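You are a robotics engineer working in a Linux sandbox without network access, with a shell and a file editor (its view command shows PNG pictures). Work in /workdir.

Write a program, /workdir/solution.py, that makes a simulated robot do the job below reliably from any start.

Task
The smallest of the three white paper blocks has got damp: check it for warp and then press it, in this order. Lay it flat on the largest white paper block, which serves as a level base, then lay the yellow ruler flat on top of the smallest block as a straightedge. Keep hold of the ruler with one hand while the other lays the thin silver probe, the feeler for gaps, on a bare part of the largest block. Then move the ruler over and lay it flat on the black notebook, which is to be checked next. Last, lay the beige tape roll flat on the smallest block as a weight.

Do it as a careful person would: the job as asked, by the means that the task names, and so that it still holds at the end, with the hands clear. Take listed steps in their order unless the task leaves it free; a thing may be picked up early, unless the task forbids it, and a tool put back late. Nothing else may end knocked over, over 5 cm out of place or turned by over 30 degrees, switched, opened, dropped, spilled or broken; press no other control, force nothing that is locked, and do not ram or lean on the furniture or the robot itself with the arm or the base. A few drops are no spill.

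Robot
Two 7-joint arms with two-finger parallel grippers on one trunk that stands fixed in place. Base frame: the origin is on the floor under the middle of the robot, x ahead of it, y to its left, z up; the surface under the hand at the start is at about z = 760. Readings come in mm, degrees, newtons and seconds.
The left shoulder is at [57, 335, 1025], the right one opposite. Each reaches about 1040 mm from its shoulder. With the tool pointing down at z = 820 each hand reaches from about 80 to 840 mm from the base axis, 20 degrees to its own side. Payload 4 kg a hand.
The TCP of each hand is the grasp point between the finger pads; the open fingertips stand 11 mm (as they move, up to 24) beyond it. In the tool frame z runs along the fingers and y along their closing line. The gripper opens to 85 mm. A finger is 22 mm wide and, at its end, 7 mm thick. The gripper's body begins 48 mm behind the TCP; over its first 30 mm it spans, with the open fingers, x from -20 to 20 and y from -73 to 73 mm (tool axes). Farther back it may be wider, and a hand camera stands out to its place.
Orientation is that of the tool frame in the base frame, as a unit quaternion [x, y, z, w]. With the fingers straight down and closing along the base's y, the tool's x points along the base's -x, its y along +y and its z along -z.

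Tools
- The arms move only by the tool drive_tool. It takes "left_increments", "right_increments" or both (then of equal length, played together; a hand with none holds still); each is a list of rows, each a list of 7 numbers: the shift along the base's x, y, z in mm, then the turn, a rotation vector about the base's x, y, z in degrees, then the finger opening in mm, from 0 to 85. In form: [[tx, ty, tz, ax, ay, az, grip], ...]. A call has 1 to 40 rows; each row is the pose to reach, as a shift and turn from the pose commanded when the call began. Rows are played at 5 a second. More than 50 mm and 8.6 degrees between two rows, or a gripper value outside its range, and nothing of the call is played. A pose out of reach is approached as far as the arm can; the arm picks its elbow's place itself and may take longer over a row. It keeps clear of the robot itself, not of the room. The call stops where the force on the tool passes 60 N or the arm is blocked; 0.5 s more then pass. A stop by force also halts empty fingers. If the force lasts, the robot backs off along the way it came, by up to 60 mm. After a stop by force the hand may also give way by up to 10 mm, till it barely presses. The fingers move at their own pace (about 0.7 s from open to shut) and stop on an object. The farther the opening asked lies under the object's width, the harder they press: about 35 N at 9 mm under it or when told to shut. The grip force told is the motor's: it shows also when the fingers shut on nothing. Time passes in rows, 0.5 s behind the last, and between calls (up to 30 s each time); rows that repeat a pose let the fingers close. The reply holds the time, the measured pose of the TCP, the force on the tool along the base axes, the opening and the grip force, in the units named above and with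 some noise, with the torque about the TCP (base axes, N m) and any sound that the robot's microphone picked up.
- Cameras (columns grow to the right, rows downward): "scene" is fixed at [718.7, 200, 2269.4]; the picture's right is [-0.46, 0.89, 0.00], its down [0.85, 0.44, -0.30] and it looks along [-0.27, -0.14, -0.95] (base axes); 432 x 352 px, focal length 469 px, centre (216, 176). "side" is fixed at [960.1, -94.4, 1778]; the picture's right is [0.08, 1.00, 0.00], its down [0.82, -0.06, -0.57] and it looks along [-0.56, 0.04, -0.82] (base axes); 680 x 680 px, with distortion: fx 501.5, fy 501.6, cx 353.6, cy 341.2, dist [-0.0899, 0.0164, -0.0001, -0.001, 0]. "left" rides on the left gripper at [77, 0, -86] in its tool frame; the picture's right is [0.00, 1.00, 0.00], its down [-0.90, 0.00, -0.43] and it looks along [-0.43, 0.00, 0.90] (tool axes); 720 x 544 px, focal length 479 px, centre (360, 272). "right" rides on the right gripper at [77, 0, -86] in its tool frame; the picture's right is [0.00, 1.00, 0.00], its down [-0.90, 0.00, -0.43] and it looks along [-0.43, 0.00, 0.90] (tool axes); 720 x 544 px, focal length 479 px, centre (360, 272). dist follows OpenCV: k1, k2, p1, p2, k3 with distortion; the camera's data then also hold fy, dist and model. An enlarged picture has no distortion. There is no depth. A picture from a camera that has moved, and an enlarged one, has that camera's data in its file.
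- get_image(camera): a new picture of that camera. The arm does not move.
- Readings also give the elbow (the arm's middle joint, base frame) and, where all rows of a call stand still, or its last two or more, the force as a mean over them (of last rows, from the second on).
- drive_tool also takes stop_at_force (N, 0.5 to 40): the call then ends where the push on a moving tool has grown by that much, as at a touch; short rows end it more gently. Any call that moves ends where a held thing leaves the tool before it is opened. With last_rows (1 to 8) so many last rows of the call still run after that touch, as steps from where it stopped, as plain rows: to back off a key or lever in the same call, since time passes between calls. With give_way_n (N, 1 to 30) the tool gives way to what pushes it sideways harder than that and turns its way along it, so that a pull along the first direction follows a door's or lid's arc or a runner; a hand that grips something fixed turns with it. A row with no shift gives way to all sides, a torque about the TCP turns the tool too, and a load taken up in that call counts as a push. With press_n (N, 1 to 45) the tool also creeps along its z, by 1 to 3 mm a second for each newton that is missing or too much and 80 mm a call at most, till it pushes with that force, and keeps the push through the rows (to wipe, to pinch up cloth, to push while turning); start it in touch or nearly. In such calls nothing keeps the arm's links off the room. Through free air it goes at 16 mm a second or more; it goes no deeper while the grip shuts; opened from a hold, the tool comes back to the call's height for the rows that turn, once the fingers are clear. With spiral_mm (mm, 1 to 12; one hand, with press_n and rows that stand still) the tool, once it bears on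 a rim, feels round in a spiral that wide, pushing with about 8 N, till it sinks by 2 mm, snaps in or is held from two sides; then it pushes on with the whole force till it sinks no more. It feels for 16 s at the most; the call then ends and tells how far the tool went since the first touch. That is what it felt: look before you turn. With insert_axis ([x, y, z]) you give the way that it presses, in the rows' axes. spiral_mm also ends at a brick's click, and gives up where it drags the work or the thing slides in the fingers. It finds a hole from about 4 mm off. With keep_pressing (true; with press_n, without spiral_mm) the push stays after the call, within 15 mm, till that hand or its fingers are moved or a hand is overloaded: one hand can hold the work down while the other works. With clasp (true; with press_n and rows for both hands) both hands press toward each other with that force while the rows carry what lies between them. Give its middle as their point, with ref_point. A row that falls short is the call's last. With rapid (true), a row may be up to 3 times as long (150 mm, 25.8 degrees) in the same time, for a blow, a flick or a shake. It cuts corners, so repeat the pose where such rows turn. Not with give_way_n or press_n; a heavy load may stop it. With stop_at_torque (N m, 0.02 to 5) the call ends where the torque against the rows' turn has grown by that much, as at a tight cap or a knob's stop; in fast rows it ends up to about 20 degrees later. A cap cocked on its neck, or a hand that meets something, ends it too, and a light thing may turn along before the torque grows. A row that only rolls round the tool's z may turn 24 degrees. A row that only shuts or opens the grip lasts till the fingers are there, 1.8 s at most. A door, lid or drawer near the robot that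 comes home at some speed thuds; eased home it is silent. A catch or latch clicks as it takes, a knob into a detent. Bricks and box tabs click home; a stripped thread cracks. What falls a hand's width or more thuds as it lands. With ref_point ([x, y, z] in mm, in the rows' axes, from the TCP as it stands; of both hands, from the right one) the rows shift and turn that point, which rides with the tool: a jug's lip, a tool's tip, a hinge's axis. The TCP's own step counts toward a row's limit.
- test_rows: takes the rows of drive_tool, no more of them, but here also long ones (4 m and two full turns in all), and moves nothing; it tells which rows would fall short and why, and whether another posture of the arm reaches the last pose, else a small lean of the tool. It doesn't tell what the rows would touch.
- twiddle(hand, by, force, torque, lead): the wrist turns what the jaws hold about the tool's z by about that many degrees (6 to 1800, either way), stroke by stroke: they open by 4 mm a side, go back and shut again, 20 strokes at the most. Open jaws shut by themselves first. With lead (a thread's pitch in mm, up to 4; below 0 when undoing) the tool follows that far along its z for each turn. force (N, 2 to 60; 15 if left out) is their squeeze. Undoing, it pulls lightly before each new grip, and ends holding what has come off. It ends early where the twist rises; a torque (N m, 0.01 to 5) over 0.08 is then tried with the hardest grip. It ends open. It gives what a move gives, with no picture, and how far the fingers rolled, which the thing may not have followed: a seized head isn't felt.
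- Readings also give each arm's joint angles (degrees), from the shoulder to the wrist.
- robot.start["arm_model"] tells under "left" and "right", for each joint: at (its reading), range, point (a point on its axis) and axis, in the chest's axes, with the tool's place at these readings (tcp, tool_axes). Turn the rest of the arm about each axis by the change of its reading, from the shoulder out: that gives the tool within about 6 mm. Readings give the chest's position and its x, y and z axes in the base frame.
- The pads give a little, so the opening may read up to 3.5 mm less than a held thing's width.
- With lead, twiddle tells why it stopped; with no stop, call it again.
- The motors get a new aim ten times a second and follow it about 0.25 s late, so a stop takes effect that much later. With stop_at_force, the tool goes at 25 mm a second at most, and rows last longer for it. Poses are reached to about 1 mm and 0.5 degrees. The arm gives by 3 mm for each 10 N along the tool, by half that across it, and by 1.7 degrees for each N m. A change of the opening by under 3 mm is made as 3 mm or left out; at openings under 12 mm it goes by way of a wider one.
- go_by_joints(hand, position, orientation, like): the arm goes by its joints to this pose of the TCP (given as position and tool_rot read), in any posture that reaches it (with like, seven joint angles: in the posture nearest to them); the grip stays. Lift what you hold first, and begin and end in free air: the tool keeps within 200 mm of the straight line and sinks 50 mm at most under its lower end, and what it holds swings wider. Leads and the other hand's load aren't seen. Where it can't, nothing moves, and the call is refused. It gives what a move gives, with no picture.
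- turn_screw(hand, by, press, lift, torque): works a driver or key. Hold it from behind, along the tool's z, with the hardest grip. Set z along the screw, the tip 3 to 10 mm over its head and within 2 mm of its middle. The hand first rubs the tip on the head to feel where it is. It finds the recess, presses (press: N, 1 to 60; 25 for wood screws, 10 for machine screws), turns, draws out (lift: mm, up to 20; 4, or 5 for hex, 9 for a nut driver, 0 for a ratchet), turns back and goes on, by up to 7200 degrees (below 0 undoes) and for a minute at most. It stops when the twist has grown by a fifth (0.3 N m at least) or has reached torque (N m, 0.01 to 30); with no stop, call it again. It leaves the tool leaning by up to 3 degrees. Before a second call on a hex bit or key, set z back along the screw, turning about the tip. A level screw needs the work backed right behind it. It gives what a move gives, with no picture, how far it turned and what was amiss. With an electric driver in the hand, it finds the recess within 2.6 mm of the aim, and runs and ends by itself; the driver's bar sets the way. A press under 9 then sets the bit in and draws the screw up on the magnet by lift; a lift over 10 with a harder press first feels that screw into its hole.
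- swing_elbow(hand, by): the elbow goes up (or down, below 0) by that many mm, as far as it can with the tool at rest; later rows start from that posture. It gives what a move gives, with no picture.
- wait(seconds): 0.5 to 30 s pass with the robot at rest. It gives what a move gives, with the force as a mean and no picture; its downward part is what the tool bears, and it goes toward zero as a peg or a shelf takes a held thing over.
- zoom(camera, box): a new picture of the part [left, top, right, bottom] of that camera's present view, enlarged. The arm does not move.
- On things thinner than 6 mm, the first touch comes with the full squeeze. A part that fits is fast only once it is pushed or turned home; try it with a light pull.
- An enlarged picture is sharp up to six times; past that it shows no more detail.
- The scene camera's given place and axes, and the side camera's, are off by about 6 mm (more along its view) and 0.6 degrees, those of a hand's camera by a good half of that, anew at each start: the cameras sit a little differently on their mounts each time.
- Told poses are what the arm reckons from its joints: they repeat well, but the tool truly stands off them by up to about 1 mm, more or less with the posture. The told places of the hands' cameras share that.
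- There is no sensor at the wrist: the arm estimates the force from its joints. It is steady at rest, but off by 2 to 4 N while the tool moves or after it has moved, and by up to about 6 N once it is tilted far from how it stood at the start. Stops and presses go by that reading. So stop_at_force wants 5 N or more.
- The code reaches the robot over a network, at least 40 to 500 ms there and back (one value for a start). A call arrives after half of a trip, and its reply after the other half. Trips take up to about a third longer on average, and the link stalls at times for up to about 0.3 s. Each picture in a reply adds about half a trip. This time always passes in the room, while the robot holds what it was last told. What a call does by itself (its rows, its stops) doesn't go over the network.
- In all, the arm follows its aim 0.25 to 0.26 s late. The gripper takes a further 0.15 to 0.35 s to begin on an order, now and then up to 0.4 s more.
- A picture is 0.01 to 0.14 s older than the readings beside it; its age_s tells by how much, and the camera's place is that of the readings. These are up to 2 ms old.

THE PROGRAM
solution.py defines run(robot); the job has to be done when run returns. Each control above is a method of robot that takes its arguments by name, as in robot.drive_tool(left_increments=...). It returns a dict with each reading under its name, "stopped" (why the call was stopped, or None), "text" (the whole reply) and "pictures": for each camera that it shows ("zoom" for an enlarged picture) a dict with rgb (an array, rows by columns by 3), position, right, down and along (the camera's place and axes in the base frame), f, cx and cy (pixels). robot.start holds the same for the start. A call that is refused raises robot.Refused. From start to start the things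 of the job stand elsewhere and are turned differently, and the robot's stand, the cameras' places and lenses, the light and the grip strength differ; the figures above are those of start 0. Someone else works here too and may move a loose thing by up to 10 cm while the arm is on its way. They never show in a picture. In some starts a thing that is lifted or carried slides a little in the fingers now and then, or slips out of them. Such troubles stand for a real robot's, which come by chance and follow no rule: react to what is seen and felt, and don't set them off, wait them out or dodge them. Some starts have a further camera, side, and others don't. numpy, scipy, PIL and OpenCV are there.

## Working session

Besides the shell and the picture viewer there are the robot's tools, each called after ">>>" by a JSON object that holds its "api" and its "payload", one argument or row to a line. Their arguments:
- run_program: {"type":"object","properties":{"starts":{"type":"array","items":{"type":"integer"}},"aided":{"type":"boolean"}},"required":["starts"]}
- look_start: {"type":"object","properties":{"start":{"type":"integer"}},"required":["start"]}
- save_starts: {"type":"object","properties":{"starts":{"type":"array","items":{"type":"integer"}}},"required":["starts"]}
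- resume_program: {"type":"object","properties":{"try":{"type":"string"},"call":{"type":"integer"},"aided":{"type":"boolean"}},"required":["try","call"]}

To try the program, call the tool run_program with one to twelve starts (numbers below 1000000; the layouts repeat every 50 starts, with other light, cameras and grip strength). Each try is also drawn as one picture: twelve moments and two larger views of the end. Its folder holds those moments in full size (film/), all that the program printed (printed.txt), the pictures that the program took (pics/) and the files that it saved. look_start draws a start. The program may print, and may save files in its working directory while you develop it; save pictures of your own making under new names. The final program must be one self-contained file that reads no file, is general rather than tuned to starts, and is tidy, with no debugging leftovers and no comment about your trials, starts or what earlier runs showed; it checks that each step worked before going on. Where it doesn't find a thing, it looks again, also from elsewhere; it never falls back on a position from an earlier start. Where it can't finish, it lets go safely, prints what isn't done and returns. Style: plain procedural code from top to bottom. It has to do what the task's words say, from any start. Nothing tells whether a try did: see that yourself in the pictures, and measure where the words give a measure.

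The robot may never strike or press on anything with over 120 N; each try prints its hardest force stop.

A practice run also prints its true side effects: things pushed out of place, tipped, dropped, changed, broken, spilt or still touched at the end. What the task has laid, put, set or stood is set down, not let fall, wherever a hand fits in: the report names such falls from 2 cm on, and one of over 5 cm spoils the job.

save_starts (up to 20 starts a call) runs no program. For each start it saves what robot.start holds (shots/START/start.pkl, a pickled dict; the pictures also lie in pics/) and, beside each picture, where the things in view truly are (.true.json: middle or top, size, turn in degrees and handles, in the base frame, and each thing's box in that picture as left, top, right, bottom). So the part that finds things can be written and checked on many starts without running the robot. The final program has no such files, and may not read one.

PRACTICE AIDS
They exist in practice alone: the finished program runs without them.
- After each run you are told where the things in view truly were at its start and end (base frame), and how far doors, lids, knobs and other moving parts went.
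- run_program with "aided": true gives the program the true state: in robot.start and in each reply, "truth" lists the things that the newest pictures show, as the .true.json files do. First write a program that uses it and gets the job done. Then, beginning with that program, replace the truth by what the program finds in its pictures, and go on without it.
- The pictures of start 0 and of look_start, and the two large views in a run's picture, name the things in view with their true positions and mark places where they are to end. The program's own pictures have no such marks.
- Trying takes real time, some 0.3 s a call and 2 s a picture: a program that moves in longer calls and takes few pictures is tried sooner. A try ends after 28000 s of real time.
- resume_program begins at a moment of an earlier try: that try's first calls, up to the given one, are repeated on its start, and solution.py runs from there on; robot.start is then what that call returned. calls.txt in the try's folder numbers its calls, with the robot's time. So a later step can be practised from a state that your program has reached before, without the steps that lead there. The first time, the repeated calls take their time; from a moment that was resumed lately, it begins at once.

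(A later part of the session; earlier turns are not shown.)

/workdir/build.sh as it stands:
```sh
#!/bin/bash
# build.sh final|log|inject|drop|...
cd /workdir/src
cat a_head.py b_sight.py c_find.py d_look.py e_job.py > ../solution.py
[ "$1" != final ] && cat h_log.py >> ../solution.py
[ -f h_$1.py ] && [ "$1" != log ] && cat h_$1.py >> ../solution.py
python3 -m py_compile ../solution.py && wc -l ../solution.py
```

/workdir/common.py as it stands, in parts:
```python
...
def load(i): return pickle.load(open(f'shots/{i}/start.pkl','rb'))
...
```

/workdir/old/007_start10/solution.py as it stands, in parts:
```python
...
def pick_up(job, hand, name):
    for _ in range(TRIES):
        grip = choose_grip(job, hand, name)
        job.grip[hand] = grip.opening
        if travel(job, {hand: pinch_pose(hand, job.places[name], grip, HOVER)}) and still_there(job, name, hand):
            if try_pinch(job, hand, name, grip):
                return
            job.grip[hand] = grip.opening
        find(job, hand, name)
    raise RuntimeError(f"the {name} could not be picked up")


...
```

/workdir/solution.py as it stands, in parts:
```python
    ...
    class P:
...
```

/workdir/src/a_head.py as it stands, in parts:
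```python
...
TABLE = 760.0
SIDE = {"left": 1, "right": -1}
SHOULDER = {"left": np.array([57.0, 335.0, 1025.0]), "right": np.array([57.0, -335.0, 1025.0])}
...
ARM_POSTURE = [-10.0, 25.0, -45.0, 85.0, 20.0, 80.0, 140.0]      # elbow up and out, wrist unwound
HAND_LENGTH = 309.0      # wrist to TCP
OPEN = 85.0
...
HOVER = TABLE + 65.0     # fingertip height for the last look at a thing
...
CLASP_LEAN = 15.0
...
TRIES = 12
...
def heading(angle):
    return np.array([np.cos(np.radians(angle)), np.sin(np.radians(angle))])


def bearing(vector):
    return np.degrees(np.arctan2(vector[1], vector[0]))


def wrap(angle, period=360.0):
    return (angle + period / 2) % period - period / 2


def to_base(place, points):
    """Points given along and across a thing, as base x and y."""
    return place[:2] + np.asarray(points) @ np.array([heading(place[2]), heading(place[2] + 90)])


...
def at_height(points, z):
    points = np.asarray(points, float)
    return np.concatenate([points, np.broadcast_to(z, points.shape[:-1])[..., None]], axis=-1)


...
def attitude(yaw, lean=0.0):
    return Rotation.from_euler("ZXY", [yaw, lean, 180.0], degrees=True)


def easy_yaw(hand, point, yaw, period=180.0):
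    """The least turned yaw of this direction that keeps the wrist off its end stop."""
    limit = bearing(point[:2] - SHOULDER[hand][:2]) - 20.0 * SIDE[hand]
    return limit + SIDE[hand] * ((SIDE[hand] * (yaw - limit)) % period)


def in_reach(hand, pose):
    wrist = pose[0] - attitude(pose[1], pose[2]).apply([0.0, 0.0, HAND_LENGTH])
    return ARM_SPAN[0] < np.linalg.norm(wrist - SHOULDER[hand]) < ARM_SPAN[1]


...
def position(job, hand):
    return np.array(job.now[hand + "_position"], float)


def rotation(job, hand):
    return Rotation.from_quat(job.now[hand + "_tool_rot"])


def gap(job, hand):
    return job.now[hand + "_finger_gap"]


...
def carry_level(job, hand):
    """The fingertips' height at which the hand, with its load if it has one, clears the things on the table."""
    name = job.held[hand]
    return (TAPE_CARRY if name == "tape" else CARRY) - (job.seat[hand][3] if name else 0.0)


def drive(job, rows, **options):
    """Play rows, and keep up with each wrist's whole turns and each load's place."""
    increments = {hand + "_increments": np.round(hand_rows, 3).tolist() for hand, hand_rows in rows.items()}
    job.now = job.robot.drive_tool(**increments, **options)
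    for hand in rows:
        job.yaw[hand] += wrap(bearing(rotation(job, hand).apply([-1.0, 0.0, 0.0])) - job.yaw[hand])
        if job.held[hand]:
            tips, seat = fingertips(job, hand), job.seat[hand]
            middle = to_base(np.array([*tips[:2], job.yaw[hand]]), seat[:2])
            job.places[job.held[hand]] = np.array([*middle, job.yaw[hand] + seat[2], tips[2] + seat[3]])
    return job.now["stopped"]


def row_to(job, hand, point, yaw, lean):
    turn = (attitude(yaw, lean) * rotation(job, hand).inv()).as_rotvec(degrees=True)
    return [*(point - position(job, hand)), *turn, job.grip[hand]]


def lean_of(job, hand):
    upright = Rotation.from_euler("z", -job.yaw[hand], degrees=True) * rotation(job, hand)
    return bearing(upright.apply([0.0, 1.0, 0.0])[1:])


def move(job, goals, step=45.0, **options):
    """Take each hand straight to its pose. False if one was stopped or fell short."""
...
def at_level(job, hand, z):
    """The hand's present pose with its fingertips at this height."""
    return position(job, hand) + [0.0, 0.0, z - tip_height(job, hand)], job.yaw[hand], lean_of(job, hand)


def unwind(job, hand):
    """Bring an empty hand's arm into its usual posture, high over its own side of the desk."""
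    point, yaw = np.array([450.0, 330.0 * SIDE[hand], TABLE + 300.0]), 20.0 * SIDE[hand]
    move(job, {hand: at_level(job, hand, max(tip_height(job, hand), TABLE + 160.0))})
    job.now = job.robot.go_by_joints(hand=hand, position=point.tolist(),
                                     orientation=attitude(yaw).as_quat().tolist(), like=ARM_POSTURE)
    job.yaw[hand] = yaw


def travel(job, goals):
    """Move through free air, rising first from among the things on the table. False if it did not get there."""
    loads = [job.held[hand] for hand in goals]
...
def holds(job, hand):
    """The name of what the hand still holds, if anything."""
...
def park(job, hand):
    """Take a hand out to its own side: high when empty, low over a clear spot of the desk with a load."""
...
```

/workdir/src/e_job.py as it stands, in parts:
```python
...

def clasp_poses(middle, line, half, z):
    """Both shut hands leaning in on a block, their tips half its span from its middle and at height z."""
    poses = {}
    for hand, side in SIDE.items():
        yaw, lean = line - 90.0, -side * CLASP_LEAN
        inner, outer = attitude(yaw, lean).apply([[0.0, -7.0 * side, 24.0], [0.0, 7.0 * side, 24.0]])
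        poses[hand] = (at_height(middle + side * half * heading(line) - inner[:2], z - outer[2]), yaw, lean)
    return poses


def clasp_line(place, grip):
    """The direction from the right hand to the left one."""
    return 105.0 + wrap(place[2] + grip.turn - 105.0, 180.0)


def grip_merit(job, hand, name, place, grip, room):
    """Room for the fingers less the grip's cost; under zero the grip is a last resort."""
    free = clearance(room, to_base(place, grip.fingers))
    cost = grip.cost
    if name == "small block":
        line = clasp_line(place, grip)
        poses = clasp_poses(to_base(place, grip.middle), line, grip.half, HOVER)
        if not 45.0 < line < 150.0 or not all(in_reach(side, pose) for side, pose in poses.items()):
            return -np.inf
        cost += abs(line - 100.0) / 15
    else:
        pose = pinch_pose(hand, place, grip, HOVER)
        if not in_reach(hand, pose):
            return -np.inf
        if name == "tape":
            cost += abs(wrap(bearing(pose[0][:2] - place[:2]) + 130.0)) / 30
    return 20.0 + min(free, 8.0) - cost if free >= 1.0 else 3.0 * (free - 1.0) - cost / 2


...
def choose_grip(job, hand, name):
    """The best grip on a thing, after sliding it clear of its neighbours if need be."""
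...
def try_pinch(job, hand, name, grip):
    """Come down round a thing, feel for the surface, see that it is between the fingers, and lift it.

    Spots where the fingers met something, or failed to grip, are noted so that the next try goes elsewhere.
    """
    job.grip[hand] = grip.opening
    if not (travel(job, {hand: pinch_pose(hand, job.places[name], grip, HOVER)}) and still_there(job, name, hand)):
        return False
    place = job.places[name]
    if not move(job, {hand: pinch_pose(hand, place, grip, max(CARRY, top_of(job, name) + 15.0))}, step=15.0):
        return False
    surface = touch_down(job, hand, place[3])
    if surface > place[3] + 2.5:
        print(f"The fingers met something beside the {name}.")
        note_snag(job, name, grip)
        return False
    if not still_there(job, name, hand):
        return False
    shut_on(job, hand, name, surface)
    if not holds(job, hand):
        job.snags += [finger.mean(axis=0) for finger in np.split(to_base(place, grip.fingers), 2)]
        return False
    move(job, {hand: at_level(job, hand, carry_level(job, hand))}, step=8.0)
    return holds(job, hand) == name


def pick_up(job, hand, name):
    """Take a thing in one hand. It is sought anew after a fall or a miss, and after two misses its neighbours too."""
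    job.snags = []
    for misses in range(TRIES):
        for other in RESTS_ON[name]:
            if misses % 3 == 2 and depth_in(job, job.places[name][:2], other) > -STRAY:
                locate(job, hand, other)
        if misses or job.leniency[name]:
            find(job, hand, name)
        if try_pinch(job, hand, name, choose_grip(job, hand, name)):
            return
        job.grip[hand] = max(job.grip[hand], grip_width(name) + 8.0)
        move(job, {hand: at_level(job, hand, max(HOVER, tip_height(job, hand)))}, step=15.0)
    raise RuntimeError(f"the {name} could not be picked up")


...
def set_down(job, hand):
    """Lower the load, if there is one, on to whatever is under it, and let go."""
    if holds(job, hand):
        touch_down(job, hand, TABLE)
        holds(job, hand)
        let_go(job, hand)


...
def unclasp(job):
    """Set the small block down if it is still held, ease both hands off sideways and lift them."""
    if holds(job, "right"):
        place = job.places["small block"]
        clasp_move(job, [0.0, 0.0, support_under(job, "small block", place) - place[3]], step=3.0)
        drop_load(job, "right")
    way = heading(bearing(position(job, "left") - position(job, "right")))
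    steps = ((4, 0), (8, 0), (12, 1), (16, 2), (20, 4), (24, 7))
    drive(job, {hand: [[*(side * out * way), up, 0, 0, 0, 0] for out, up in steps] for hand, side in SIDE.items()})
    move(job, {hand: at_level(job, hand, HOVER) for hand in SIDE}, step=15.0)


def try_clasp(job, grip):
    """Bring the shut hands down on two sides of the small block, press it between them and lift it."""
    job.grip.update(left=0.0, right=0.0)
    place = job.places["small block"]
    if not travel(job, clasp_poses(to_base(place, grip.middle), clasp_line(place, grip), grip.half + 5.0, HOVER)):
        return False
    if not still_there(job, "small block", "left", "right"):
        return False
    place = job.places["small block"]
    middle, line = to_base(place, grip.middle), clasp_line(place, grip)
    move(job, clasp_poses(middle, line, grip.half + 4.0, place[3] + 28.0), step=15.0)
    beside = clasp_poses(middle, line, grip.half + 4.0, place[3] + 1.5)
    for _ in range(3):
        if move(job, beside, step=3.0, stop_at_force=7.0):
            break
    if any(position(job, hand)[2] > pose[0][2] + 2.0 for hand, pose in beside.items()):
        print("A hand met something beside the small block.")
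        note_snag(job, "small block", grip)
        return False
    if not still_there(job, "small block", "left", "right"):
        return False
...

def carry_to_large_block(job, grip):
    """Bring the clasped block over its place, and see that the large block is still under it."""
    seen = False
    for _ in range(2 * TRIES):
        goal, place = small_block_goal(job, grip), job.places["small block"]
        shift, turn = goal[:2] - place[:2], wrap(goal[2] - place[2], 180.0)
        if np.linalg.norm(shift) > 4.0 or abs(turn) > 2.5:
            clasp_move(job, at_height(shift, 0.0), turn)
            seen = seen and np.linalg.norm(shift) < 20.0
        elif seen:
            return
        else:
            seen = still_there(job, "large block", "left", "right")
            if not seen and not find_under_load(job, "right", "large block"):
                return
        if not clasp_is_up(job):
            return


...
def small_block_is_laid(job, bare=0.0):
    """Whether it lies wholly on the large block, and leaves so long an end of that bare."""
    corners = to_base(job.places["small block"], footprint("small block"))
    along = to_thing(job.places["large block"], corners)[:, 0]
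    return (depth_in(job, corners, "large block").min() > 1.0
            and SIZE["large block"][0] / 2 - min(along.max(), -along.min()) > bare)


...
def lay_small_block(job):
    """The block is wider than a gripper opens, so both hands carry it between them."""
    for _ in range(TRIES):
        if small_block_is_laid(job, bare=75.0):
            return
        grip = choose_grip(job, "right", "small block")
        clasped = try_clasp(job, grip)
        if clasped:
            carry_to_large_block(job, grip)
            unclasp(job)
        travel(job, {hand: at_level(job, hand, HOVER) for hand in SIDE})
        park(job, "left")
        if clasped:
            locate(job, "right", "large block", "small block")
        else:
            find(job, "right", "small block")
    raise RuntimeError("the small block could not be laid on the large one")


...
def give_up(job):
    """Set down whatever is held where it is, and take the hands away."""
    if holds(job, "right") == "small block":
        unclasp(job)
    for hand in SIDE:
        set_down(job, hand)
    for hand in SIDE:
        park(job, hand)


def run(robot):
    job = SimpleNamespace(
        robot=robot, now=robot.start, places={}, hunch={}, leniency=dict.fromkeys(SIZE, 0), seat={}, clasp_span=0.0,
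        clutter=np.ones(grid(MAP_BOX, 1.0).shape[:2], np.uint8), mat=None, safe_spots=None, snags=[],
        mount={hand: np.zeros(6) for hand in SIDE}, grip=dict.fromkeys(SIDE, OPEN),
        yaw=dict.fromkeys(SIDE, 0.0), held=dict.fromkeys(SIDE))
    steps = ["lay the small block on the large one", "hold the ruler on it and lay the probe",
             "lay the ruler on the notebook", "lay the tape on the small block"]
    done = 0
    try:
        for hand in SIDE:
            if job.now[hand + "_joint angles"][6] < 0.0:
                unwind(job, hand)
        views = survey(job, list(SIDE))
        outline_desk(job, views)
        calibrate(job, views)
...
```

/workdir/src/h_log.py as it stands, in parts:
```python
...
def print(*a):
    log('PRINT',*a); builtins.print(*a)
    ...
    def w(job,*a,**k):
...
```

```bash
cd /workdir && python3 - <<'E'
p='src/a_head.py'; s=open(p).read()
old='''def gap(job, hand):
'''
new='''def facing(job, hand):
    return bearing(rotation(job, hand).apply([-1.0, 0.0, 0.0]))


def gap(job, hand):
'''
assert old in s; s=s.replace(old,new)
old="        job.yaw[hand] += wrap(bearing(rotation(job, hand).apply([-1.0, 0.0, 0.0])) - job.yaw[hand])\n"
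assert old in s; s=s.replace(old,"        job.yaw[hand] += wrap(facing(job, hand) - job.yaw[hand])\n")
old='''    job.now = job.robot.go_by_joints(hand=hand, position=point.tolist(),
                                     orientation=attitude(yaw).as_quat().tolist(), like=ARM_POSTURE)
    job.yaw[hand] = yaw
'''
new='''    try:
        job.now = job.robot.go_by_joints(hand=hand, position=point.tolist(),
                                         orientation=attitude(yaw).as_quat().tolist(), like=ARM_POSTURE)
        job.yaw[hand] = facing(job, hand)
    except job.robot.Refused:
        print(f"The {hand} arm has no way to its usual posture from here.")
'''
assert old in s; s=s.replace(old,new)
open(p,'w').write(s)
p='src/e_job.py'; s=open(p).read()
old='''        yaw=dict.fromkeys(SIDE, 0.0), held=dict.fromkeys(SIDE))
'''
new='''        held=dict.fromkeys(SIDE))
    job.yaw = {hand: facing(job, hand) for hand in SIDE}
'''
assert old in s; s=s.replace(old,new)
old='''        mount={hand: np.zeros(6) for hand in SIDE}, grip=dict.fromkeys(SIDE, OPEN),
        held=dict.fromkeys(SIDE))
'''
new='''        mount={hand: np.zeros(6) for hand in SIDE}, grip=dict.fromkeys(SIDE, OPEN), held=dict.fromkeys(SIDE))
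'''
assert old in s; s=s.replace(old,new)
old=s[s.index('    if holds(job, "right") == "small block":\n        unclasp(job)\n    for hand in SIDE:\n        set_down'):s.index('\n\ndef run(robot)')]
new='''    try:
        if holds(job, "right") == "small block":
            unclasp(job)
        for hand in SIDE:
            set_down(job, hand)
        for hand in SIDE:
            park(job, hand)
    except job.robot.Refused as reason:
        print(f"The hands stay where they are: {reason}.")
'''
s=s.replace(old,new)
open(p,'w').write(s)
E
./build.sh log
```

```text
1472 ../solution.py
```

>>> {"api": "resume_program", "payload": {
  "try": "029_start32",
  "call": 24,
  "aided": true
}}

```text
start 32: the program ran to its end; ended at 404 s after 149 calls; force stops 0; side effects: none; picture: runs/032_start32/film.png
truly, at the start (base frame, mm): postcard block middle [444.0, -171.0, 765.0], turned 136.0 degrees; large paper block middle [480.0, 100.0, 765.0], turned -90.0 degrees; ruler middle [560.0, 400.0, 761.0], turned -90.0 degrees; stirring probe middle [485.0, -296.0, 764.0], turned 174.0 degrees; notebook middle [422.0, 366.0, 766.0], turned -165.0 degrees; masking tape middle [521.0, -414.0, 772.0], turned 144.0 degrees; fine marker middle [684.0, -297.0, 765.0], turned -96.0 degrees; cerulean blue tube middle [684.0, -225.0, 768.0], turned -87.0 degrees; burnt sienna tube middle [678.0, -188.0, 768.0], turned -94.0 degrees; cerulean blue tube cap middle [721.0, -223.0, 770.0], turned -87.0 degrees; burnt sienna tube cap middle [715.0, -190.0, 770.0], turned -94.0 degrees; pencil middle [710.0, -370.0, 764.0], turned 6.0 degrees; marker cap middle [734.0, -302.0, 765.0], turned -96.0 degrees; palette tin middle [680.0, -70.0, 767.0],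 turned -90.0 degrees; blank half pan middle [820.0, -198.0, 766.0], turned -60.0 degrees; quinacridone gold half pan middle [698.0, 260.0, 765.0], turned 12.0 degrees
truly, at the end (base frame, mm): postcard block middle [523.0, -147.0, 765.0], turned 141.0 degrees; large paper block middle [480.0, 100.0, 765.0], turned -90.0 degrees; ruler middle [560.0, 400.0, 761.0], turned -90.0 degrees; stirring probe middle [485.0, -296.0, 764.0], turned 174.0 degrees; notebook middle [422.0, 366.0, 766.0], turned -165.0 degrees; masking tape middle [521.0, -414.0, 772.0], turned 144.0 degrees; watercolor block middle [695.0, 500.0, 765.0], turned -87.0 degrees; pencil middle [710.0, -370.0, 764.0], turned 6.0 degrees; fine marker middle [684.0, -297.0, 765.0], turned -96.0 degrees; sponge middle [665.0, 655.0, 776.0]; arylide yellow deep half pan middle [717.0, 316.0, 765.0], turned 4.0 degrees; quinacridone gold half pan middle [698.0, 260.0, 765.0], turned 12.0 degrees; quinacridone burnt orange half pan middle [714.0, 275.0, 765.0], turned -56.0 degrees; cerulean blue tube middle [684.0, -225.0, 768.0], turned -87.0 degrees; marker cap middle [734.0, -302.0, 765.0], turned -96.0 degrees; quinacridone red half pan middle [717.0, 249.0, 765.0], turned -98.0 degrees
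truly, parts that move: palette tin lid turns from 0 (shut) to 182 (open) degrees: 182 at the start, 182 to 182 on the way, 182 at the end
A hand met something beside the small block.
A hand met something beside the small block.
A hand met something beside the small block.
Stopped: the small block could not be laid on the large one. Not done: lay the small block on the large one; hold the ruler on it and lay the probe; lay the ruler on the notebook; lay the tape on the small block.
```

```bash
cd /workdir && d=$(ls -d runs/032*); echo $d; sed -n 15,75p $d/log.txt | grep -v "view " | cut -c1-330
```

```text
runs/032_start32
   mounts [-1.2 -0.8 -7.  -0.1 -0.1  0.1] [-1.2  1.4 -1.9  0.   0.1 -0.1] cpu 3.9
   recognise large block True [479.0, 99.8, 90.0, 760.0] ERR [-1.0, -0.2, 0.0, 0.0] cpu 2.2 seen 1.00 agree 1.00 worst 1.00 pin 1 at [479.0, 100.0, 90.0, 760.0]
   recognise small block True [522.2, -146.9, 140.7, 760.0] ERR [-0.8, 0.1, -0.3, 0.0] cpu 1.2 seen 1.00 agree 1.00 worst 1.00 pin 1 at [522.0, -147.0, 141.0, 760.0]
   recognise notebook True [419.0, 365.3, 104.8, 760.0] ERR [-3.0, -0.7, -0.2, 0.0] cpu 1.9 seen 1.00 agree 0.99 worst 0.99 pin 1 at [419.0, 365.0, 105.0, 760.0]
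   recognise ruler True [559.1, 400.2, 90.1, 760.0] ERR [-0.9, 0.2, 0.1, 0.4] cpu 2.3 seen 1.00 agree 1.00 worst 1.00 pin 1 at [559.0, 400.0, 90.0, 760.0]
   recognise probe True [507.3, -298.3, 174.0, 760.0] ERR [0.5, 0.0, 0.0, -0.4] cpu 5.1 seen 1.00 agree 0.98 worst 0.97 pin 0 at [507.0, -298.0, 174.0, 760.0]
   recognise tape True [520.9, -413.5, 0.0, 760.0] ERR [-0.1, 0.5, 0.0, 0.4] cpu 0.9 seen 1.00 agree 0.98 worst 0.97 pin 1 at [521.0, -414.0, 0.0, 760.0]
   grip small block mid [0. 0.] turn 0.0 open None free 33.4
try_clasp
    13 t79.1 try_clasp |l [450.4, -88.2, 849.7] y50 F[-2.9, -2.0, -0.7] g0.0 j48 |r [591.3, -208.4, 852.7] y49 F[1.9, -0.3, -0.9] g0.0 j175  right hand out of reach, approached as far as the arm can: row 15 (row 15: joint 6, 7 at its end (1 is at the shoulder); short by 6.0 mm and 1.0 degrees)
unwind right
    14 t80.3 unwind |r [589.5, -207.7, 933.1] y49 F[2.7, 0.0, -1.5] g0.0 j176  right hand out of reach, approached as far as the arm can: row 3 (row 3: joint 6, 7 at its end (1 is at the shoulder); short by 10.0 mm and 0.0 degrees)
    15 t88.2 try_clasp |l [451.0, -88.5, 850.0] y51 F[-2.2, -2.0, 1.6] g0.0 j47 |r [591.6, -207.9, 853.6] y49 F[2.2, 1.0, 0.3] g0.0 j175  right hand out of reach, approached as far as the arm can: row 11 (row 11: joint 6, 7 at its end (1 is at the shoulder); short by 6.0 mm and 1.0 degrees)
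unwind right
    16 t89.2 unwind |r [589.7, -208.0, 932.2] y49 F[2.7, -0.2, 0.2] g0.0 j175  right hand out of reach, approached as far as the arm can: row 2 (row 2: joint 6, 7 at its end (1 is at the shoulder); short by 12.0 mm and 0.0 degrees)
  -> try_clasp False
    17 t95.4 lay_small_block |l [450.6, -88.1, 848.0] y51 F[-1.5, -2.3, 1.8] g0.0 j47 |r [450.2, -329.6, 848.6] y-20 F[1.1, 0.0, -0.6] g0.0 j140 
    18 t99.4 park |l [440.7, 459.3, 980.7] y45 F[-2.2, -1.7, 0.2] g0.0 j128 
find right small block
    19 t101.4 find |r [470.6, -157.7, 1103.5] y12 F[0.8, 0.8, 0.3] g85.1 j155 
   recognise small block True [522.5, -146.7, 140.7, 760.0] ERR [-0.5, 0.3, -0.3, 0.0] cpu 0.3 seen 1.00 agree 1.00 worst 1.00 pin 1 at [522.0, -147.0, 141.0, 760.0]
   grip small block mid [0. 0.] turn 0.0 open None free 32.2
try_clasp
    21 t106.3 try_clasp |l [449.9, -87.0, 849.4] y50 F[-2.5, -0.3, -0.4] g0.0 j48 |r [592.2, -205.0, 856.3] y50 F[2.0, 0.0, -0.7] g0.0 j175  right hand out of reach, approached as far as the arm can: row 13 (row 13: joint 6, 7 at its end (1 is at the shoulder); short by 7.0 mm and 1.0 degrees)
unwind right
    22 t107.5 unwind |r [589.5, -204.2, 943.1] y49 F[2.1, 0.3, -1.5] g0.0 j175 
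    23 t115.6 try_clasp |l [451.0, -87.9, 849.6] y51 F[-1.0, -3.3, -0.5] g0.0 j47 |r [592.3, -207.1, 852.2] y49 F[3.0, -0.9, 0.3] g0.0 j175  right hand out of reach, approached as far as the arm can: row 11 (row 11: joint 6, 7 at its end (1 is at the shoulder); short by 5.0 mm and 1.0 degrees)
   confirm small block True [522.8, -147.0, 140.7, 760.0] ERR [-0.2, 0.0, -0.3, 0.0] cpu 0.1 seen 1.00 agree 1.00 worst 1.00 pin 1 at [523.0, -147.0, 141.0, 760.0]
    26 t117.1 try_clasp |l [450.2, -88.6, 825.2] y51 F[-2.1, -0.5, -1.3] g0.0 j45 |r [590.4, -204.8, 833.6] y50 F[2.9, -0.8, -1.0] g0.0 j176  right hand out of reach, approached as far as the arm can: row 2 (row 2: joint 6, 7 at its end (1 is at the shoulder); short by 7.0 mm and 1.0 degrees)
    27 t118.5 try_clasp |l [451.1, -88.9, 815.7] y51 F[-3.4, 0.0, 1.3] g0.0 j44 |r [590.1, -205.2, 824.4] y50 F[2.5, -0.4, 0.0] g0.0 j176  right hand out of reach, approached as far as the arm can: row 4 (row 4: joint 6, 7 at its end (1 is at the shoulder); short by 3.0 mm and 0.0 degrees)
    28 t119.9 try_clasp |l [450.6, -88.8, 806.1] y51 F[-2.5, 0.3, -0.7] g0.0 j43 |r [589.6, -204.7, 816.1] y49 F[3.0, 1.2, -0.5] g0.0 j175  right hand out of reach, approached as far as the arm can: row 4 (row 4: joint 6, 7 at its end (1 is at the shoulder); short by 4.0 mm and 0.0 degrees)
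    29 t121.4 try_clasp |l [452.0, -88.5, 798.8] y51 F[-3.5, -1.7, 0.2] g0.0 j44 |r [589.0, -204.7, 807.0] y49 F[2.6, 0.9, 0.0] g0.0 j175  right hand out of reach, approached as far as the arm can: row 4 (row 4: joint 6, 7 at its end (1 is at the shoulder); short by 3.0 mm and 1.0 degrees)
PRINT A hand met something beside the small block.
  -> try_clasp False
    30 t122.4 lay_small_block |l [451.6, -88.1, 819.1] y51 F[-2.0, -2.0, 1.2] g0.0 j46 |r [589.6, -205.3, 818.9] y49 F[2.5, -0.1, -1.3] g0.0 j175 
    31 t123.2 lay_small_block |l [452.7, -89.0, 848.4] y51 F[-2.5, -0.9, -0.1] g0.0 j47 |r [588.2, -204.3, 848.0] y49 F[2.9, 1.1, 0.0] g0.0 j174 
    32 t126.6 park |l [439.2, 460.4, 980.1] y45 F[0.0, -1.7, 0.4] g0.0 j128 
find right small block
    33 t128.7 find |r [472.4, -158.6, 1104.2] y12 F[1.9, 1.2, 0.6] g85.1 j131 
   recognise small block True [522.0, -146.2, 140.8, 760.0] ERR [-1.0, 0.8, -0.2, 0.0] cpu 0.3 seen 1.00 agree 1.00 worst 1.00 pin 1 at [522.0, -146.0, 141.0, 760.0]
   grip small block mid [0. 0.] turn 0.0 open None free 31.8
try_clasp
    35 t132.7 try_clasp |l [450.9, -87.5, 849.9] y51 F[-2.8, -3.2, 1.5] g0.0 j48 |r [590.5, -203.6, 856.2] y50 F[2.2, 0.1, -0.1] g0.0 j176  right hand out of reach, approached as far as the arm can: row 13 (row 13: joint 6, 7 at its end (1 is at the shoulder); short by 7.0 mm and 1.0 degrees)
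unwind right
    36 t133.8 unwind |r [588.1, -203.6, 942.7] y49 F[3.0, 0.0, -1.5] g0.0 j175 
    37 t141.6 try_clasp |l [450.4, -87.4, 850.2] y51 F[-1.5, -1.5, 1.8] g0.0 j47 |r [591.0, -208.0, 852.6] y50 F[1.3, -0.1, -0.2] g0.0 j176  right hand out of reach, approached as far as the arm can: row 11 (row 11: joint 6, 7 at its end (1 is at the shoulder); short by 5.0 mm and 1.0 degrees)
unwind right
    38 t142.8 unwind |r [589.1, -206.8, 933.8] y49 F[2.5, 0.8, -1.4] g0.0 j175  right hand out of reach, approached as far as the arm can: row 3 (row 3: joint 6, 7 at its end (1 is at the shoulder); short by 10.0 mm and 0.0 degrees)
  -> try_clasp False
    39 t148.9 lay_small_block |l [448.9, -87.8, 847.9] y51 F[-1.8, -2.8, 0.1] g0.0 j47 |r [449.8, -330.1, 848.1] y-20 F[2.0, 0.8, -0.3] g0.0 j140 
    40 t152.3 park |l [440.0, 460.3, 979.7] y45 F[-1.0, -1.0, 0.9] g0.0 j127 
find right small block
    41 t154.4 find |r [470.9, -156.8, 1104.0] y12 F[1.8, 1.3, -1.1] g85.1 j155 
   recognise small block True [522.9, -147.4, 140.7, 760.0] ERR [-0.1, -0.4, -0.3, 0.0] cpu 0.3 seen 1.00 agree 1.00 worst 1.00 pin 1 at [523.0, -147.0, 141.0, 760.0]
   grip small block mid [0. 0.] turn 0.0 open None free 31.6
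try_clasp
```

```bash
cd /workdir && cat buildx.sh; python3 - <<'E'
import pickle
s=pickle.load(open('shots/0/start.pkl','rb'))
for j in s['arm_model']['right']['joints'] if 'joints' in s['arm_model']['right'] else s['arm_model']['right'].items(): print(j)
E
cat > src/x_exp.py <<'E'

def clasp_poses2(middle, line, half, z, flips):
    poses = {}
    for hand, side in SIDE.items():
        f = flips[hand]
        yaw, lean = line - 90.0 + 180.0*side*f, -side * CLASP_LEAN * (1-2*f)
        s = side*(1-2*f)
        inner, outer = attitude(yaw, lean).apply([[0.0, -7.0 * s, 24.0], [0.0, 7.0 * s, 24.0]])
        poses[hand] = (at_height(middle + side * half * heading(line) - inner[:2], z - outer[2]), yaw, lean)
    return poses

def run(robot):
    job = SimpleNamespace(robot=robot, now=robot.start, places={}, seat={}, grip=dict.fromkeys(SIDE, 0.0), held=dict.fromkeys(SIDE))
    job.yaw = {hand: facing(job, hand) for hand in SIDE}
    travel(job, {hand: (np.array([380., 520 * SIDE[hand], TABLE + 370]), 25 * SIDE[hand], 0.0) for hand in SIDE})
    out=open('exp.txt','w'); first=True
    for x in (340.,430.,520.,610.):
      for y in (-80.,-170.,-260.,-350.):
        for line in (45.,60.,105.,120.,135.,150.):
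          for flip in ((0,1) if line>100 else (0,)):
            rows={}; P=[clasp_poses2(np.array([x,y]),line,80.,z,dict(left=0,right=flip)) for z in (HOVER,TABLE+1.5)]
            for hand in SIDE:
                a=np.array([*position(job, hand), job.yaw[hand], lean_of(job, hand)]); b=np.array([*P[0][hand][0],*P[0][hand][1:]])
                rows[hand+'_increments']=np.round([row_to(job,hand,p[:3],p[3],p[4]) for p in np.linspace(a,b,7)[1:]]+[row_to(job,hand,*P[1][hand])],3).tolist()
            r=robot.test_rows(**rows)
            if first: print({k:v for k,v in r.items() if k!='pictures'}); first=False
            reach=[round(np.linalg.norm(P[0][h][0]-attitude(*P[0][h][1:]).apply([0,0,HAND_LENGTH])-SHOULDER[h])) for h in SIDE]
            over=round(line-90-bearing(P[0]['right'][0][:2]-SHOULDER['right'][:2]))
            out.write(f"{x:.0f} {y:.0f} {line:.0f} {flip} {reach[0]} {reach[1]} {over} | {r['text']!r}\n"); out.flush()
E
cat src/a_head.py src/x_exp.py > solution.py
```

```text
#!/bin/bash
cd /workdir/src; cat a_head.py b_sight.py c_find.py d_look.py e_job.py h_log.py x_exp.py > ../solution.py; python3 -m py_compile ../solution.py
('at', [-2.3, 18.82, -38.89, 85.16, 11.85, 80.17, 142.87])
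('range', [[-175.0, 175.0], [-126.0, 126.0], [-175.0, 175.0], [2.0, 145.0], [-175.0, 175.0], [-117.0, 117.0], [-175.0, 175.0]])
('point', [[60.0, -330.0, -128.4], [59.8, -335.4, 0.0], [127.3, -344.5, 199.1], [191.6, -342.1, 399.6], [351.8, -213.0, 365.3], [434.9, -149.9, 347.3], [434.8, -149.7, 179.8]])
('axis', [[0.0, 0.0, 1.0], [0.0401, 0.9992, 0.0], [-0.3223, 0.0129, -0.9465], [-0.5626, 0.8016, 0.2025], [-0.7858, -0.5945, 0.1704], [-0.6034, 0.7975, 0.0001], [-0.0003, -0.0004, 1.0]])
('slides', [False, False, False, False, False, False, False])
('tcp', [434.9, -149.7, 37.8])
('tool_axes', [[-1.0, 0.0004, -0.0003], [0.0004, 1.0, 0.0004], [0.0003, 0.0004, -1.0]])
```

>>> {"api": "run_program", "payload": {
  "starts": [0],
  "aided": true
}}

```text
start 0: the program ran to its end; ended at 19 s after 161 calls; force stops 0; side effects: none; picture: runs/033_start0/film.png
truly, at the start (base frame, mm): postcard block middle [447.0, -120.0, 765.0], turned 1.0 degrees; large paper block middle [415.0, 67.0, 765.0], turned 175.0 degrees; ruler middle [510.0, 350.0, 761.0], turned -90.0 degrees; stirring probe middle [363.0, -321.0, 764.0], turned 160.0 degrees; notebook middle [379.0, 493.0, 766.0], turned 1.0 degrees; masking tape middle [420.0, -501.0, 772.0], turned 104.0 degrees; quinacridone gold half pan middle [648.0, 210.0, 765.0], turned 12.0 degrees; quinacridone burnt orange half pan middle [664.0, 225.0, 765.0], turned -55.0 degrees; arylide yellow deep half pan middle [667.0, 267.0, 765.0], turned 4.0 degrees; naphthol red half pan middle [658.0, 180.0, 765.0], turned -92.0 degrees; quinacridone red half pan middle [666.0, 200.0, 765.0], turned -98.0 degrees; alizarin crimson half pan middle [658.0, 159.0, 765.0], turned -91.0 degrees; ultramarine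 blue half pan middle [657.0, 132.0, 765.0], turned -84.0 degrees; french ultramarine half pan middle [653.0, 108.0, 765.0], turned -84.0 degrees; quinacridone burnt orange tube middle [717.0, 222.0, 768.0], turned -97.0 degrees; quinacridone red tube middle [714.0, 200.0, 768.0], turned -97.0 degrees
truly, at the end (base frame, mm): postcard block middle [447.0, -120.0, 765.0], turned 1.0 degrees; large paper block middle [415.0, 67.0, 765.0], turned 175.0 degrees; ruler middle [510.0, 350.0, 761.0], turned -90.0 degrees; stirring probe middle [363.0, -321.0, 764.0], turned 160.0 degrees; notebook middle [379.0, 493.0, 766.0], turned 1.0 degrees; masking tape middle [420.0, -501.0, 772.0], turned 104.0 degrees; sponge middle [615.0, 605.0, 776.0]
{'stopped': None, 'text': 'right hand would fall short: row 7 (row 7: joint 4, 7 at its end (1 is at the shoulder); short by 54.0 mm and 0.0 degrees; no clear posture reaches the last pose from here; it does with the tool turned by [-11.0, 11.0, 0.0] degrees about the base axes)', 'right hand would fall short': 'row 7 (row 7: joint 4, 7 at its end (1 is at the shoulder); short by 54.0 mm and 0.0 degrees; no clear posture reaches the last pose from here; it does with the tool turned by [-11.0, 11.0, 0.0] degrees about the base axes)', 'truth': [{'name': 'postcard block', 'centre': [447.0, -120.0, 765.0], 'size': [150.0, 105.0, 10.0], 'yaw': 1.0, 'tilt': 0, 'foot_top_z': [760.0, 770.0]}, {'name': 'large paper block', 'centre': [415.0, 67.0, 765.0], 'size': [260.0, 180.0, 10.0], 'yaw': 175.0, 'tilt': 0, 'foot_top_z': [760.0, 770.0]}, {'name': 'ruler', 'centre': [510.0, 350.0, 761.0], 'size': [312.0, 34.0, 3.0], 'yaw': -90.0, 'tilt': 0, 'foot_top_z': [760.0, 763.0]}, {'name': 'stirring probe', 'centre': [363.0, -321.0, 764.0], 'size':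 [140.0, 6.0, 7.0], 'yaw': 160.0, 'tilt': 0, 'foot_top_z': [760.0, 767.0]}, {'name': 'notebook', 'centre': [379.0, 493.0, 766.0], 'size': [155.0, 210.0, 13.0], 'yaw': 1.0, 'tilt': 0, 'foot_top_z': [760.0, 773.0]}, {'name': 'masking tape', 'centre': [420.0, -501.0, 772.0], 'size': [112.0, 112.0, 25.0], 'yaw': 104.0, 'tilt': 0, 'foot_top_z': [760.0, 785.0]}, {'name': 'sponge', 'centre': [615.0, 605.0, 776.0], 'corners': [[662.0, 631.0, 763.0], [573.0, 639.0, 763.0], [568.0, 579.0, 763.0], [657.0, 571.0, 777.0]], 'top_z': 792.0}]}
```

```bash
cd /workdir && d=$(ls -d runs/033*); wc -l $d/exp.txt; cut -c1-400 $d/exp.txt | sed -n '1,3p;38,42p'
```

```text
160 runs/033_start0/exp.txt
340 -80 45 0 515 242 -86 | 'right hand would fall short: row 7 (row 7: joint 4, 7 at its end (1 is at the shoulder); short by 54.0 mm and 0.0 degrees; no clear posture reaches the last pose from here; it does with the tool turned by [-11.0, 11.0, 0.0] degrees about the base axes)'
340 -80 60 0 471 255 -66 | 'right hand would fall short: row 7 (row 7: joint 4 at its end (1 is at the shoulder); short by 36.0 mm and 0.0 degrees; no clear posture reaches the last pose from here; it does with the tool turned by [-13.0, 8.0, 0.0] degrees about the base axes)'
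340 -80 105 0 365 361 -13 | 'every row is in reach'
340 -350 135 1 598 445 58 | 'every row is in reach'
340 -350 150 0 625 461 70 | 'right hand would fall short: row 6, 7 (row 6: joint 6, 7 at its end (1 is at the shoulder); short by 14.0 mm and 4.0 degrees; another posture of the arm reaches the last pose)'
340 -350 150 1 625 461 70 | 'every row is in reach'
430 -80 45 0 588 309 -77 | 'every row is in reach'
430 -80 60 0 545 329 -58 | 'every row is in reach'
```

```bash
cd /workdir && cat > t_tmp.py <<'E'
import re,glob,collections,sys
d=sorted(glob.glob('runs/'+sys.argv[1]+'*'))[-1]
T=collections.defaultdict(list)
for l in open(d+'/exp.txt'):
    a,t=l.split('|',1); x,y,line,f,rl,rr,over=a.split()
    if 'every row' in t: r='ok'
    else:
        r=' '.join(h[0].upper()+':'+re.sub(r' \(1 is.*?\)| at its end|joint |short by | mm and| degrees','',w.split('; no clear')[0].split('; another')[0])[:26] for h,w in re.findall(r'(left|right) hand would fall short: [^(]*\(row \d+: (.*?degrees)',t))
    T[(x,y)].append(f"{line}{'f' if f=='1' else ''}({rl},{rr},{over}) {r}" if r!='ok' else f"{line}{'f' if f=='1' else ''}({rl},{rr},{over})+")
for k,v in T.items(): print(k,' | '.join(v))
E
python3 t_tmp.py 033
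```

```text
('340', '-80') 45(515,242,-86) R:4, 7; 54.0 0.0 | 60(471,255,-66) R:4; 36.0 0.0 | 105(365,361,-13)+ | 105f(365,361,-13)+ | 120(352,404,2)+ | 120f(352,404,2)+ | 135(356,444,17)+ | 135f(356,444,17)+ | 150(375,481,30)+ | 150f(375,481,30)+
('340', '-170') 45(571,207,-70) R:4; 43.0 2.0 | 60(527,233,-50) R:4; 9.0 0.0 | 105(432,350,1)+ | 105f(432,350,1)+ | 120(424,390,16)+ | 120f(424,390,16)+ | 135(433,426,29)+ | 135f(433,426,29)+ | 150(456,457,42)+ | 150f(456,457,42)+
('340', '-260') 45(635,208,-47) R:4; 29.0 2.0 | 60(592,244,-29) R:4; 48.0 0.0 | 105(505,362,18)+ | 105f(505,362,18)+ | 120(502,397,31)+ | 120f(502,397,31)+ | 135(514,426,43)+ | 135f(514,426,43)+ | 150(540,450,56)+ | 150f(540,450,56)+
('340', '-350') 45(704,245,-25) R:4; 41.0 0.0 | 60(662,285,-8)+ | 105(583,395,34)+ | 105f(583,395,34)+ | 120(583,423,46)+ | 120f(583,423,46)+ | 135(598,445,58)+ | 135f(598,445,58)+ | 150(625,461,70) R:6, 7; 14.0 4.0 | 150f(625,461,70)+
('430', '-80') 45(588,309,-77)+ | 60(545,329,-58)+ | 105(429,444,-8)+ | 105f(429,444,-8)+ | 120(409,487,7)+ | 120f(409,487,7)+ | 135(405,527,22)+ | 135f(405,527,22)+ | 150(416,563,35)+ | 150f(416,563,35)+
('430', '-170') 45(638,283,-63)+ | 60(594,312,-45)+ | 105(487,436,4)+ | 105f(487,436,4)+ | 120(473,476,19)+ | 120f(473,476,19)+ | 135(474,512,32)+ | 135f(474,512,32)+ | 150(490,543,45)+ | 150f(490,543,45)+
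('430', '-260') 45(696,283,-47)+ | 60(652,321,-29)+ | 105(553,445,17)+ | 105f(553,445,17)+ | 120(544,482,31)+ | 120f(544,482,31)+ | 135(549,513,44)+ | 135f(549,513,44)+ | 150(569,537,56) R:6, 7; 18.0 4.0 | 150f(569,537,56)+
('430', '-350') 45(760,311,-30) L:4; 23.0 2.0 | 60(716,353,-14)+ | 105(626,472,30)+ | 105f(626,472,30)+ | 120(620,503,43)+ | 120f(620,503,43)+ | 135(628,529,55) R:6, 7; 9.0 2.0 | 135f(628,529,55)+ | 150(651,547,68) R:6, 7; 5.0 1.0 | 150f(651,547,68)+
('520', '-80') 45(666,386,-70)+ | 60(623,410,-53)+ | 105(502,530,-4)+ | 105f(502,530,-4)+ | 120(477,573,11)+ | 120f(477,573,11)+ | 135(466,613,25)+ | 135f(466,613,25)+ | 150(470,647,39) R:6, 7; 35.0 6.0 | 150f(470,647,39)+
('520', '-170') 45(710,365,-59)+ | 60(666,397,-41)+ | 105(552,523,6)+ | 105f(552,523,6)+ | 120(532,563,21)+ | 120f(532,563,21)+ | 135(527,600,34)+ | 135f(527,600,34)+ | 150(537,630,48) R:6, 7; 52.0 10.0 | 150f(537,630,48)+
('520', '-260') 45(762,365,-46) L:7; 32.0 3.0 | 60(718,403,-29)+ | 105(611,531,17)+ | 105f(611,531,17)+ | 120(596,568,31)+ | 120f(596,568,31)+ | 135(596,600,44) R:6, 7; 18.0 3.0 | 135f(596,600,44)+ | 150(610,625,57) R:6, 7; 9.0 2.0 | 150f(610,625,57)+
('520', '-350') 45(821,388,-34) L:4; 98.0 8.0 | 60(777,429,-17) L:4; 46.0 3.0 | 105(677,553,27)+ | 105f(677,553,27)+ | 120(666,587,41) R:6, 7; 21.0 0.0 | 120f(666,587,41)+ | 135(669,614,54) R:6, 7; 59.0 12.0 | 135f(669,614,54)+ | 150(687,633,66) R:6, 7; 42.0 10.0 | 150f(687,633,66)+
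('610', '-80') 45(746,467,-66) L:7; 48.0 5.0 | 60(703,494,-49)+ | 105(579,617,-1)+ | 105f(579,617,-1)+ | 120(551,660,14)+ | 120f(551,660,14)+ | 135(535,699,28) R:7; 45.0 6.0 | 135f(535,699,28)+ | 150(535,733,42) R:6, 7; 16.0 3.0 | 150f(535,733,42)+
('610', '-170') 45(786,450,-57) L:7; 78.0 8.0 | 60(742,483,-39) L:7; 5.0 0.0 | 105(623,610,8)+ | 105f(623,610,8)+ | 120(599,651,22)+ | 120f(599,651,22)+ | 135(589,688,36) R:6, 7; 59.0 9.0 | 135f(589,688,36)+ | 150(594,718,49) R:6, 7; 35.0 6.0 | 150f(594,718,49)+
('610', '-260') 45(833,451,-46) L:7; 120.0 11.0 | 60(789,488,-29) L:4; 62.0 4.0 | 105(676,617,16)+ | 105f(676,617,16)+ | 120(657,656,31) R:7; 18.0 2.0 | 120f(657,656,31)+ | 135(651,688,44) R:6, 7; 9.0 2.0 | 135f(651,688,44)+ | 150(661,714,57) R:6, 7; 60.0 12.0 | 150f(661,714,57)+
('610', '-350') 45(888,469,-36) L:4; 31.0 2.0 | 60(843,510,-19) L:4; 131.0 8.0 | 105(736,637,25)+ | 105f(736,637,25)+ | 120(721,672,39) R:6, 7; 57.0 8.0 | 120f(721,672,39)+ | 135(719,700,52) R:6, 7; 44.0 8.0 | 135f(719,700,52)+ | 150(732,721,66) R:6, 7; 13.0 3.0 | 150f(732,721,66)+
```

```bash
cd /workdir && python3 - <<'E'
p='src/e_job.py'; s=open(p).read()
def rep(old,new):
    global s
    assert s.count(old)==1,old
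    s=s.replace(old,new)
rep(s[s.index("def clasp_poses("):s.index("def grip_merit(")],'''def clasp_line(place, grip):
    """The direction from the right hand to the left one."""
    return 105.0 + wrap(place[2] + grip.turn - 105.0, 180.0)


def clasp_poses(place, grip, play, z):
    """Both shut hands leaning in on a block, their tips so far off its sides and at height z."""
    line, poses = clasp_line(place, grip), {}
    for hand, side in SIDE.items():
        tips = to_base(place, grip.middle) + side * (grip.half + play) * heading(line)
        yaw = easy_yaw(hand, tips, line - 90.0)
        outward = side * np.sign(wrap(line - yaw))
        lean = -outward * CLASP_LEAN
        inner, outer = attitude(yaw, lean).apply([[0.0, -7.0 * outward, 24.0], [0.0, 7.0 * outward, 24.0]])
        poses[hand] = (at_height(tips - inner[:2], z - outer[2]), yaw, lean)
    return poses


''')
rep('''        poses = clasp_poses(to_base(place, grip.middle), line, grip.half, HOVER)
        if not 45.0 < line < 150.0 or not all(in_reach(side, pose) for side, pose in poses.items()):
''','''        poses = [*clasp_poses(place, grip, 0.0, HOVER).items(), *clasp_poses(place, grip, 4.0, TABLE).items()]
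        if not 45.0 < line < 150.0 or not all(in_reach(side, pose) for side, pose in poses):
''')
rep('''    place = job.places["small block"]
    if not travel(job, clasp_poses(to_base(place, grip.middle), clasp_line(place, grip), grip.half + 5.0, HOVER)):
''','''    if not travel(job, clasp_poses(job.places["small block"], grip, 5.0, HOVER)):
''')
rep('''    middle, line = to_base(place, grip.middle), clasp_line(place, grip)
    move(job, clasp_poses(middle, line, grip.half + 4.0, place[3] + 28.0), step=15.0)
    beside = clasp_poses(middle, line, grip.half + 4.0, place[3] + 1.5)
''','''    move(job, clasp_poses(place, grip, 4.0, place[3] + 28.0), step=15.0)
    beside = clasp_poses(place, grip, 4.0, place[3] + 1.5)
''')
rep('''    """Come down round a thing, feel for the surface, see that it is between the fingers, and lift it.

    Spots where the fingers met something, or failed to grip, are noted so that the next try goes elsewhere.
    """
''','''    """Come down round a thing, feel for the surface, see that it is between the fingers, and lift it."""
''')
rep('''    if not holds(job, hand):
        job.snags += [finger.mean(axis=0) for finger in np.split(to_base(place, grip.fingers), 2)]
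        return False
    move(job, {hand: at_level(job, hand, carry_level(job, hand))}, step=8.0)
''','''    if holds(job, hand):
        move(job, {hand: at_level(job, hand, carry_level(job, hand))}, step=8.0)
''')
rep('''        if try_pinch(job, hand, name, choose_grip(job, hand, name)):
            return
''','''        grip = choose_grip(job, hand, name)
        if try_pinch(job, hand, name, grip):
            return
        if misses:
            rule_out(job, name, grip)
''')
rep('''    for _ in range(TRIES):
        if small_block_is_laid(job, bare=75.0):
''','''    job.snags = []
    for misses in range(TRIES):
        if small_block_is_laid(job, bare=75.0):
''')
rep('''            carry_to_large_block(job, grip)
            unclasp(job)
''','''            carry_to_large_block(job, grip)
            unclasp(job)
        elif misses:
            rule_out(job, "small block", grip)
''')
open(p,'w').write(s)
p='src/b_sight.py'; s=open(p).read()
s+='''

def rule_out(job, name, grip):
    """A grip has failed again: keep the fingers off both its spots, so that the next try goes another way."""
    job.snags += [finger.mean(axis=0) for finger in np.split(to_base(job.places[name], grip.fingers), 2)]
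'''
open(p,'w').write(s)
E
./build.sh log; cat src/h_inject.py
```

```text
1479 ../solution.py

_lay=lay_on; _seen=set()
def lay_on(job,hand,base,plan):
    key=(job.held[hand],base); rng=np.random.default_rng(int(abs(DEV['t0']['ruler']['centre'][1])*7+job.now['time']*10))
    if key not in _seen and key!=('probe','large block'):
        _seen.add(key)
        if base=='notebook': d=rng.uniform(35,100)*heading(rng.uniform(0,360))
        else:
            L=job.places['large block']; a=bare_end(job); d=rng.uniform(25,70)*heading(a+rng.uniform(-25,25))
        if base=='notebook' or rng.random()<0.6:
            job.places[base]=job.places[base]+[*d,rng.uniform(-4,4),0]; log('PRINT INJECT',key,np.round(d))
    return _lay(job,hand,base,plan)
```

>>> {"api": "resume_program", "payload": {
  "try": "029_start32",
  "call": 24,
  "aided": true
}}

```text
start 32: the program ran to its end; ended at 227 s after 99 calls; force stops 0; side effects: none; picture: runs/034_start32/film.png
truly, at the start (base frame, mm): postcard block middle [444.0, -171.0, 765.0], turned 136.0 degrees; large paper block middle [480.0, 100.0, 765.0], turned -90.0 degrees; ruler middle [560.0, 400.0, 761.0], turned -90.0 degrees; stirring probe middle [485.0, -296.0, 764.0], turned 174.0 degrees; notebook middle [422.0, 366.0, 766.0], turned -165.0 degrees; masking tape middle [521.0, -414.0, 772.0], turned 144.0 degrees; fine marker middle [684.0, -297.0, 765.0], turned -96.0 degrees; cerulean blue tube middle [684.0, -225.0, 768.0], turned -87.0 degrees; burnt sienna tube middle [678.0, -188.0, 768.0], turned -94.0 degrees; cerulean blue tube cap middle [721.0, -223.0, 770.0], turned -87.0 degrees; burnt sienna tube cap middle [715.0, -190.0, 770.0], turned -94.0 degrees; pencil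 middle [710.0, -370.0, 764.0], turned 6.0 degrees; marker cap middle [734.0, -302.0, 765.0], turned -96.0 degrees; palette tin middle [680.0, -70.0, 767.0], turned -90.0 degrees; blank half pan middle [820.0, -198.0, 766.0], turned -60.0 degrees; quinacridone gold half pan middle [698.0, 260.0, 765.0], turned 12.0 degrees
truly, at the end (base frame, mm): postcard block middle [474.0, 135.0, 775.0], turned 90.0 degrees; large paper block middle [480.0, 100.0, 765.0], turned -90.0 degrees; ruler middle [418.0, 366.0, 774.0], turned -55.0 degrees; stirring probe middle [477.0, 0.0, 773.0], turned 180.0 degrees; notebook middle [422.0, 366.0, 766.0], turned -165.0 degrees; masking tape middle [474.0, 134.0, 792.0], turned 145.0 degrees; watercolor block middle [695.0, 500.0, 765.0], turned -87.0 degrees; pencil middle [710.0, -370.0, 764.0], turned 6.0 degrees; fine marker middle [684.0, -297.0, 765.0], turned -96.0 degrees; sponge middle [665.0, 655.0, 776.0]; arylide yellow deep half pan middle [717.0, 316.0, 765.0], turned 4.0 degrees; quinacridone gold half pan middle [698.0, 260.0, 765.0], turned 12.0 degrees; quinacridone burnt orange half pan middle [714.0, 275.0, 765.0], turned -56.0 degrees; cerulean blue tube middle [684.0, -225.0, 768.0], turned -87.0 degrees; marker cap middle [734.0, -302.0, 765.0], turned -96.0 degrees; quinacridone red half pan middle [717.0, 249.0, 765.0], turned -98.0 degrees
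truly, parts that move: palette tin lid turns from 0 (shut) to 182 (open) degrees: 182 at the start, 182 to 182 on the way, 182 at the end
Done.
```

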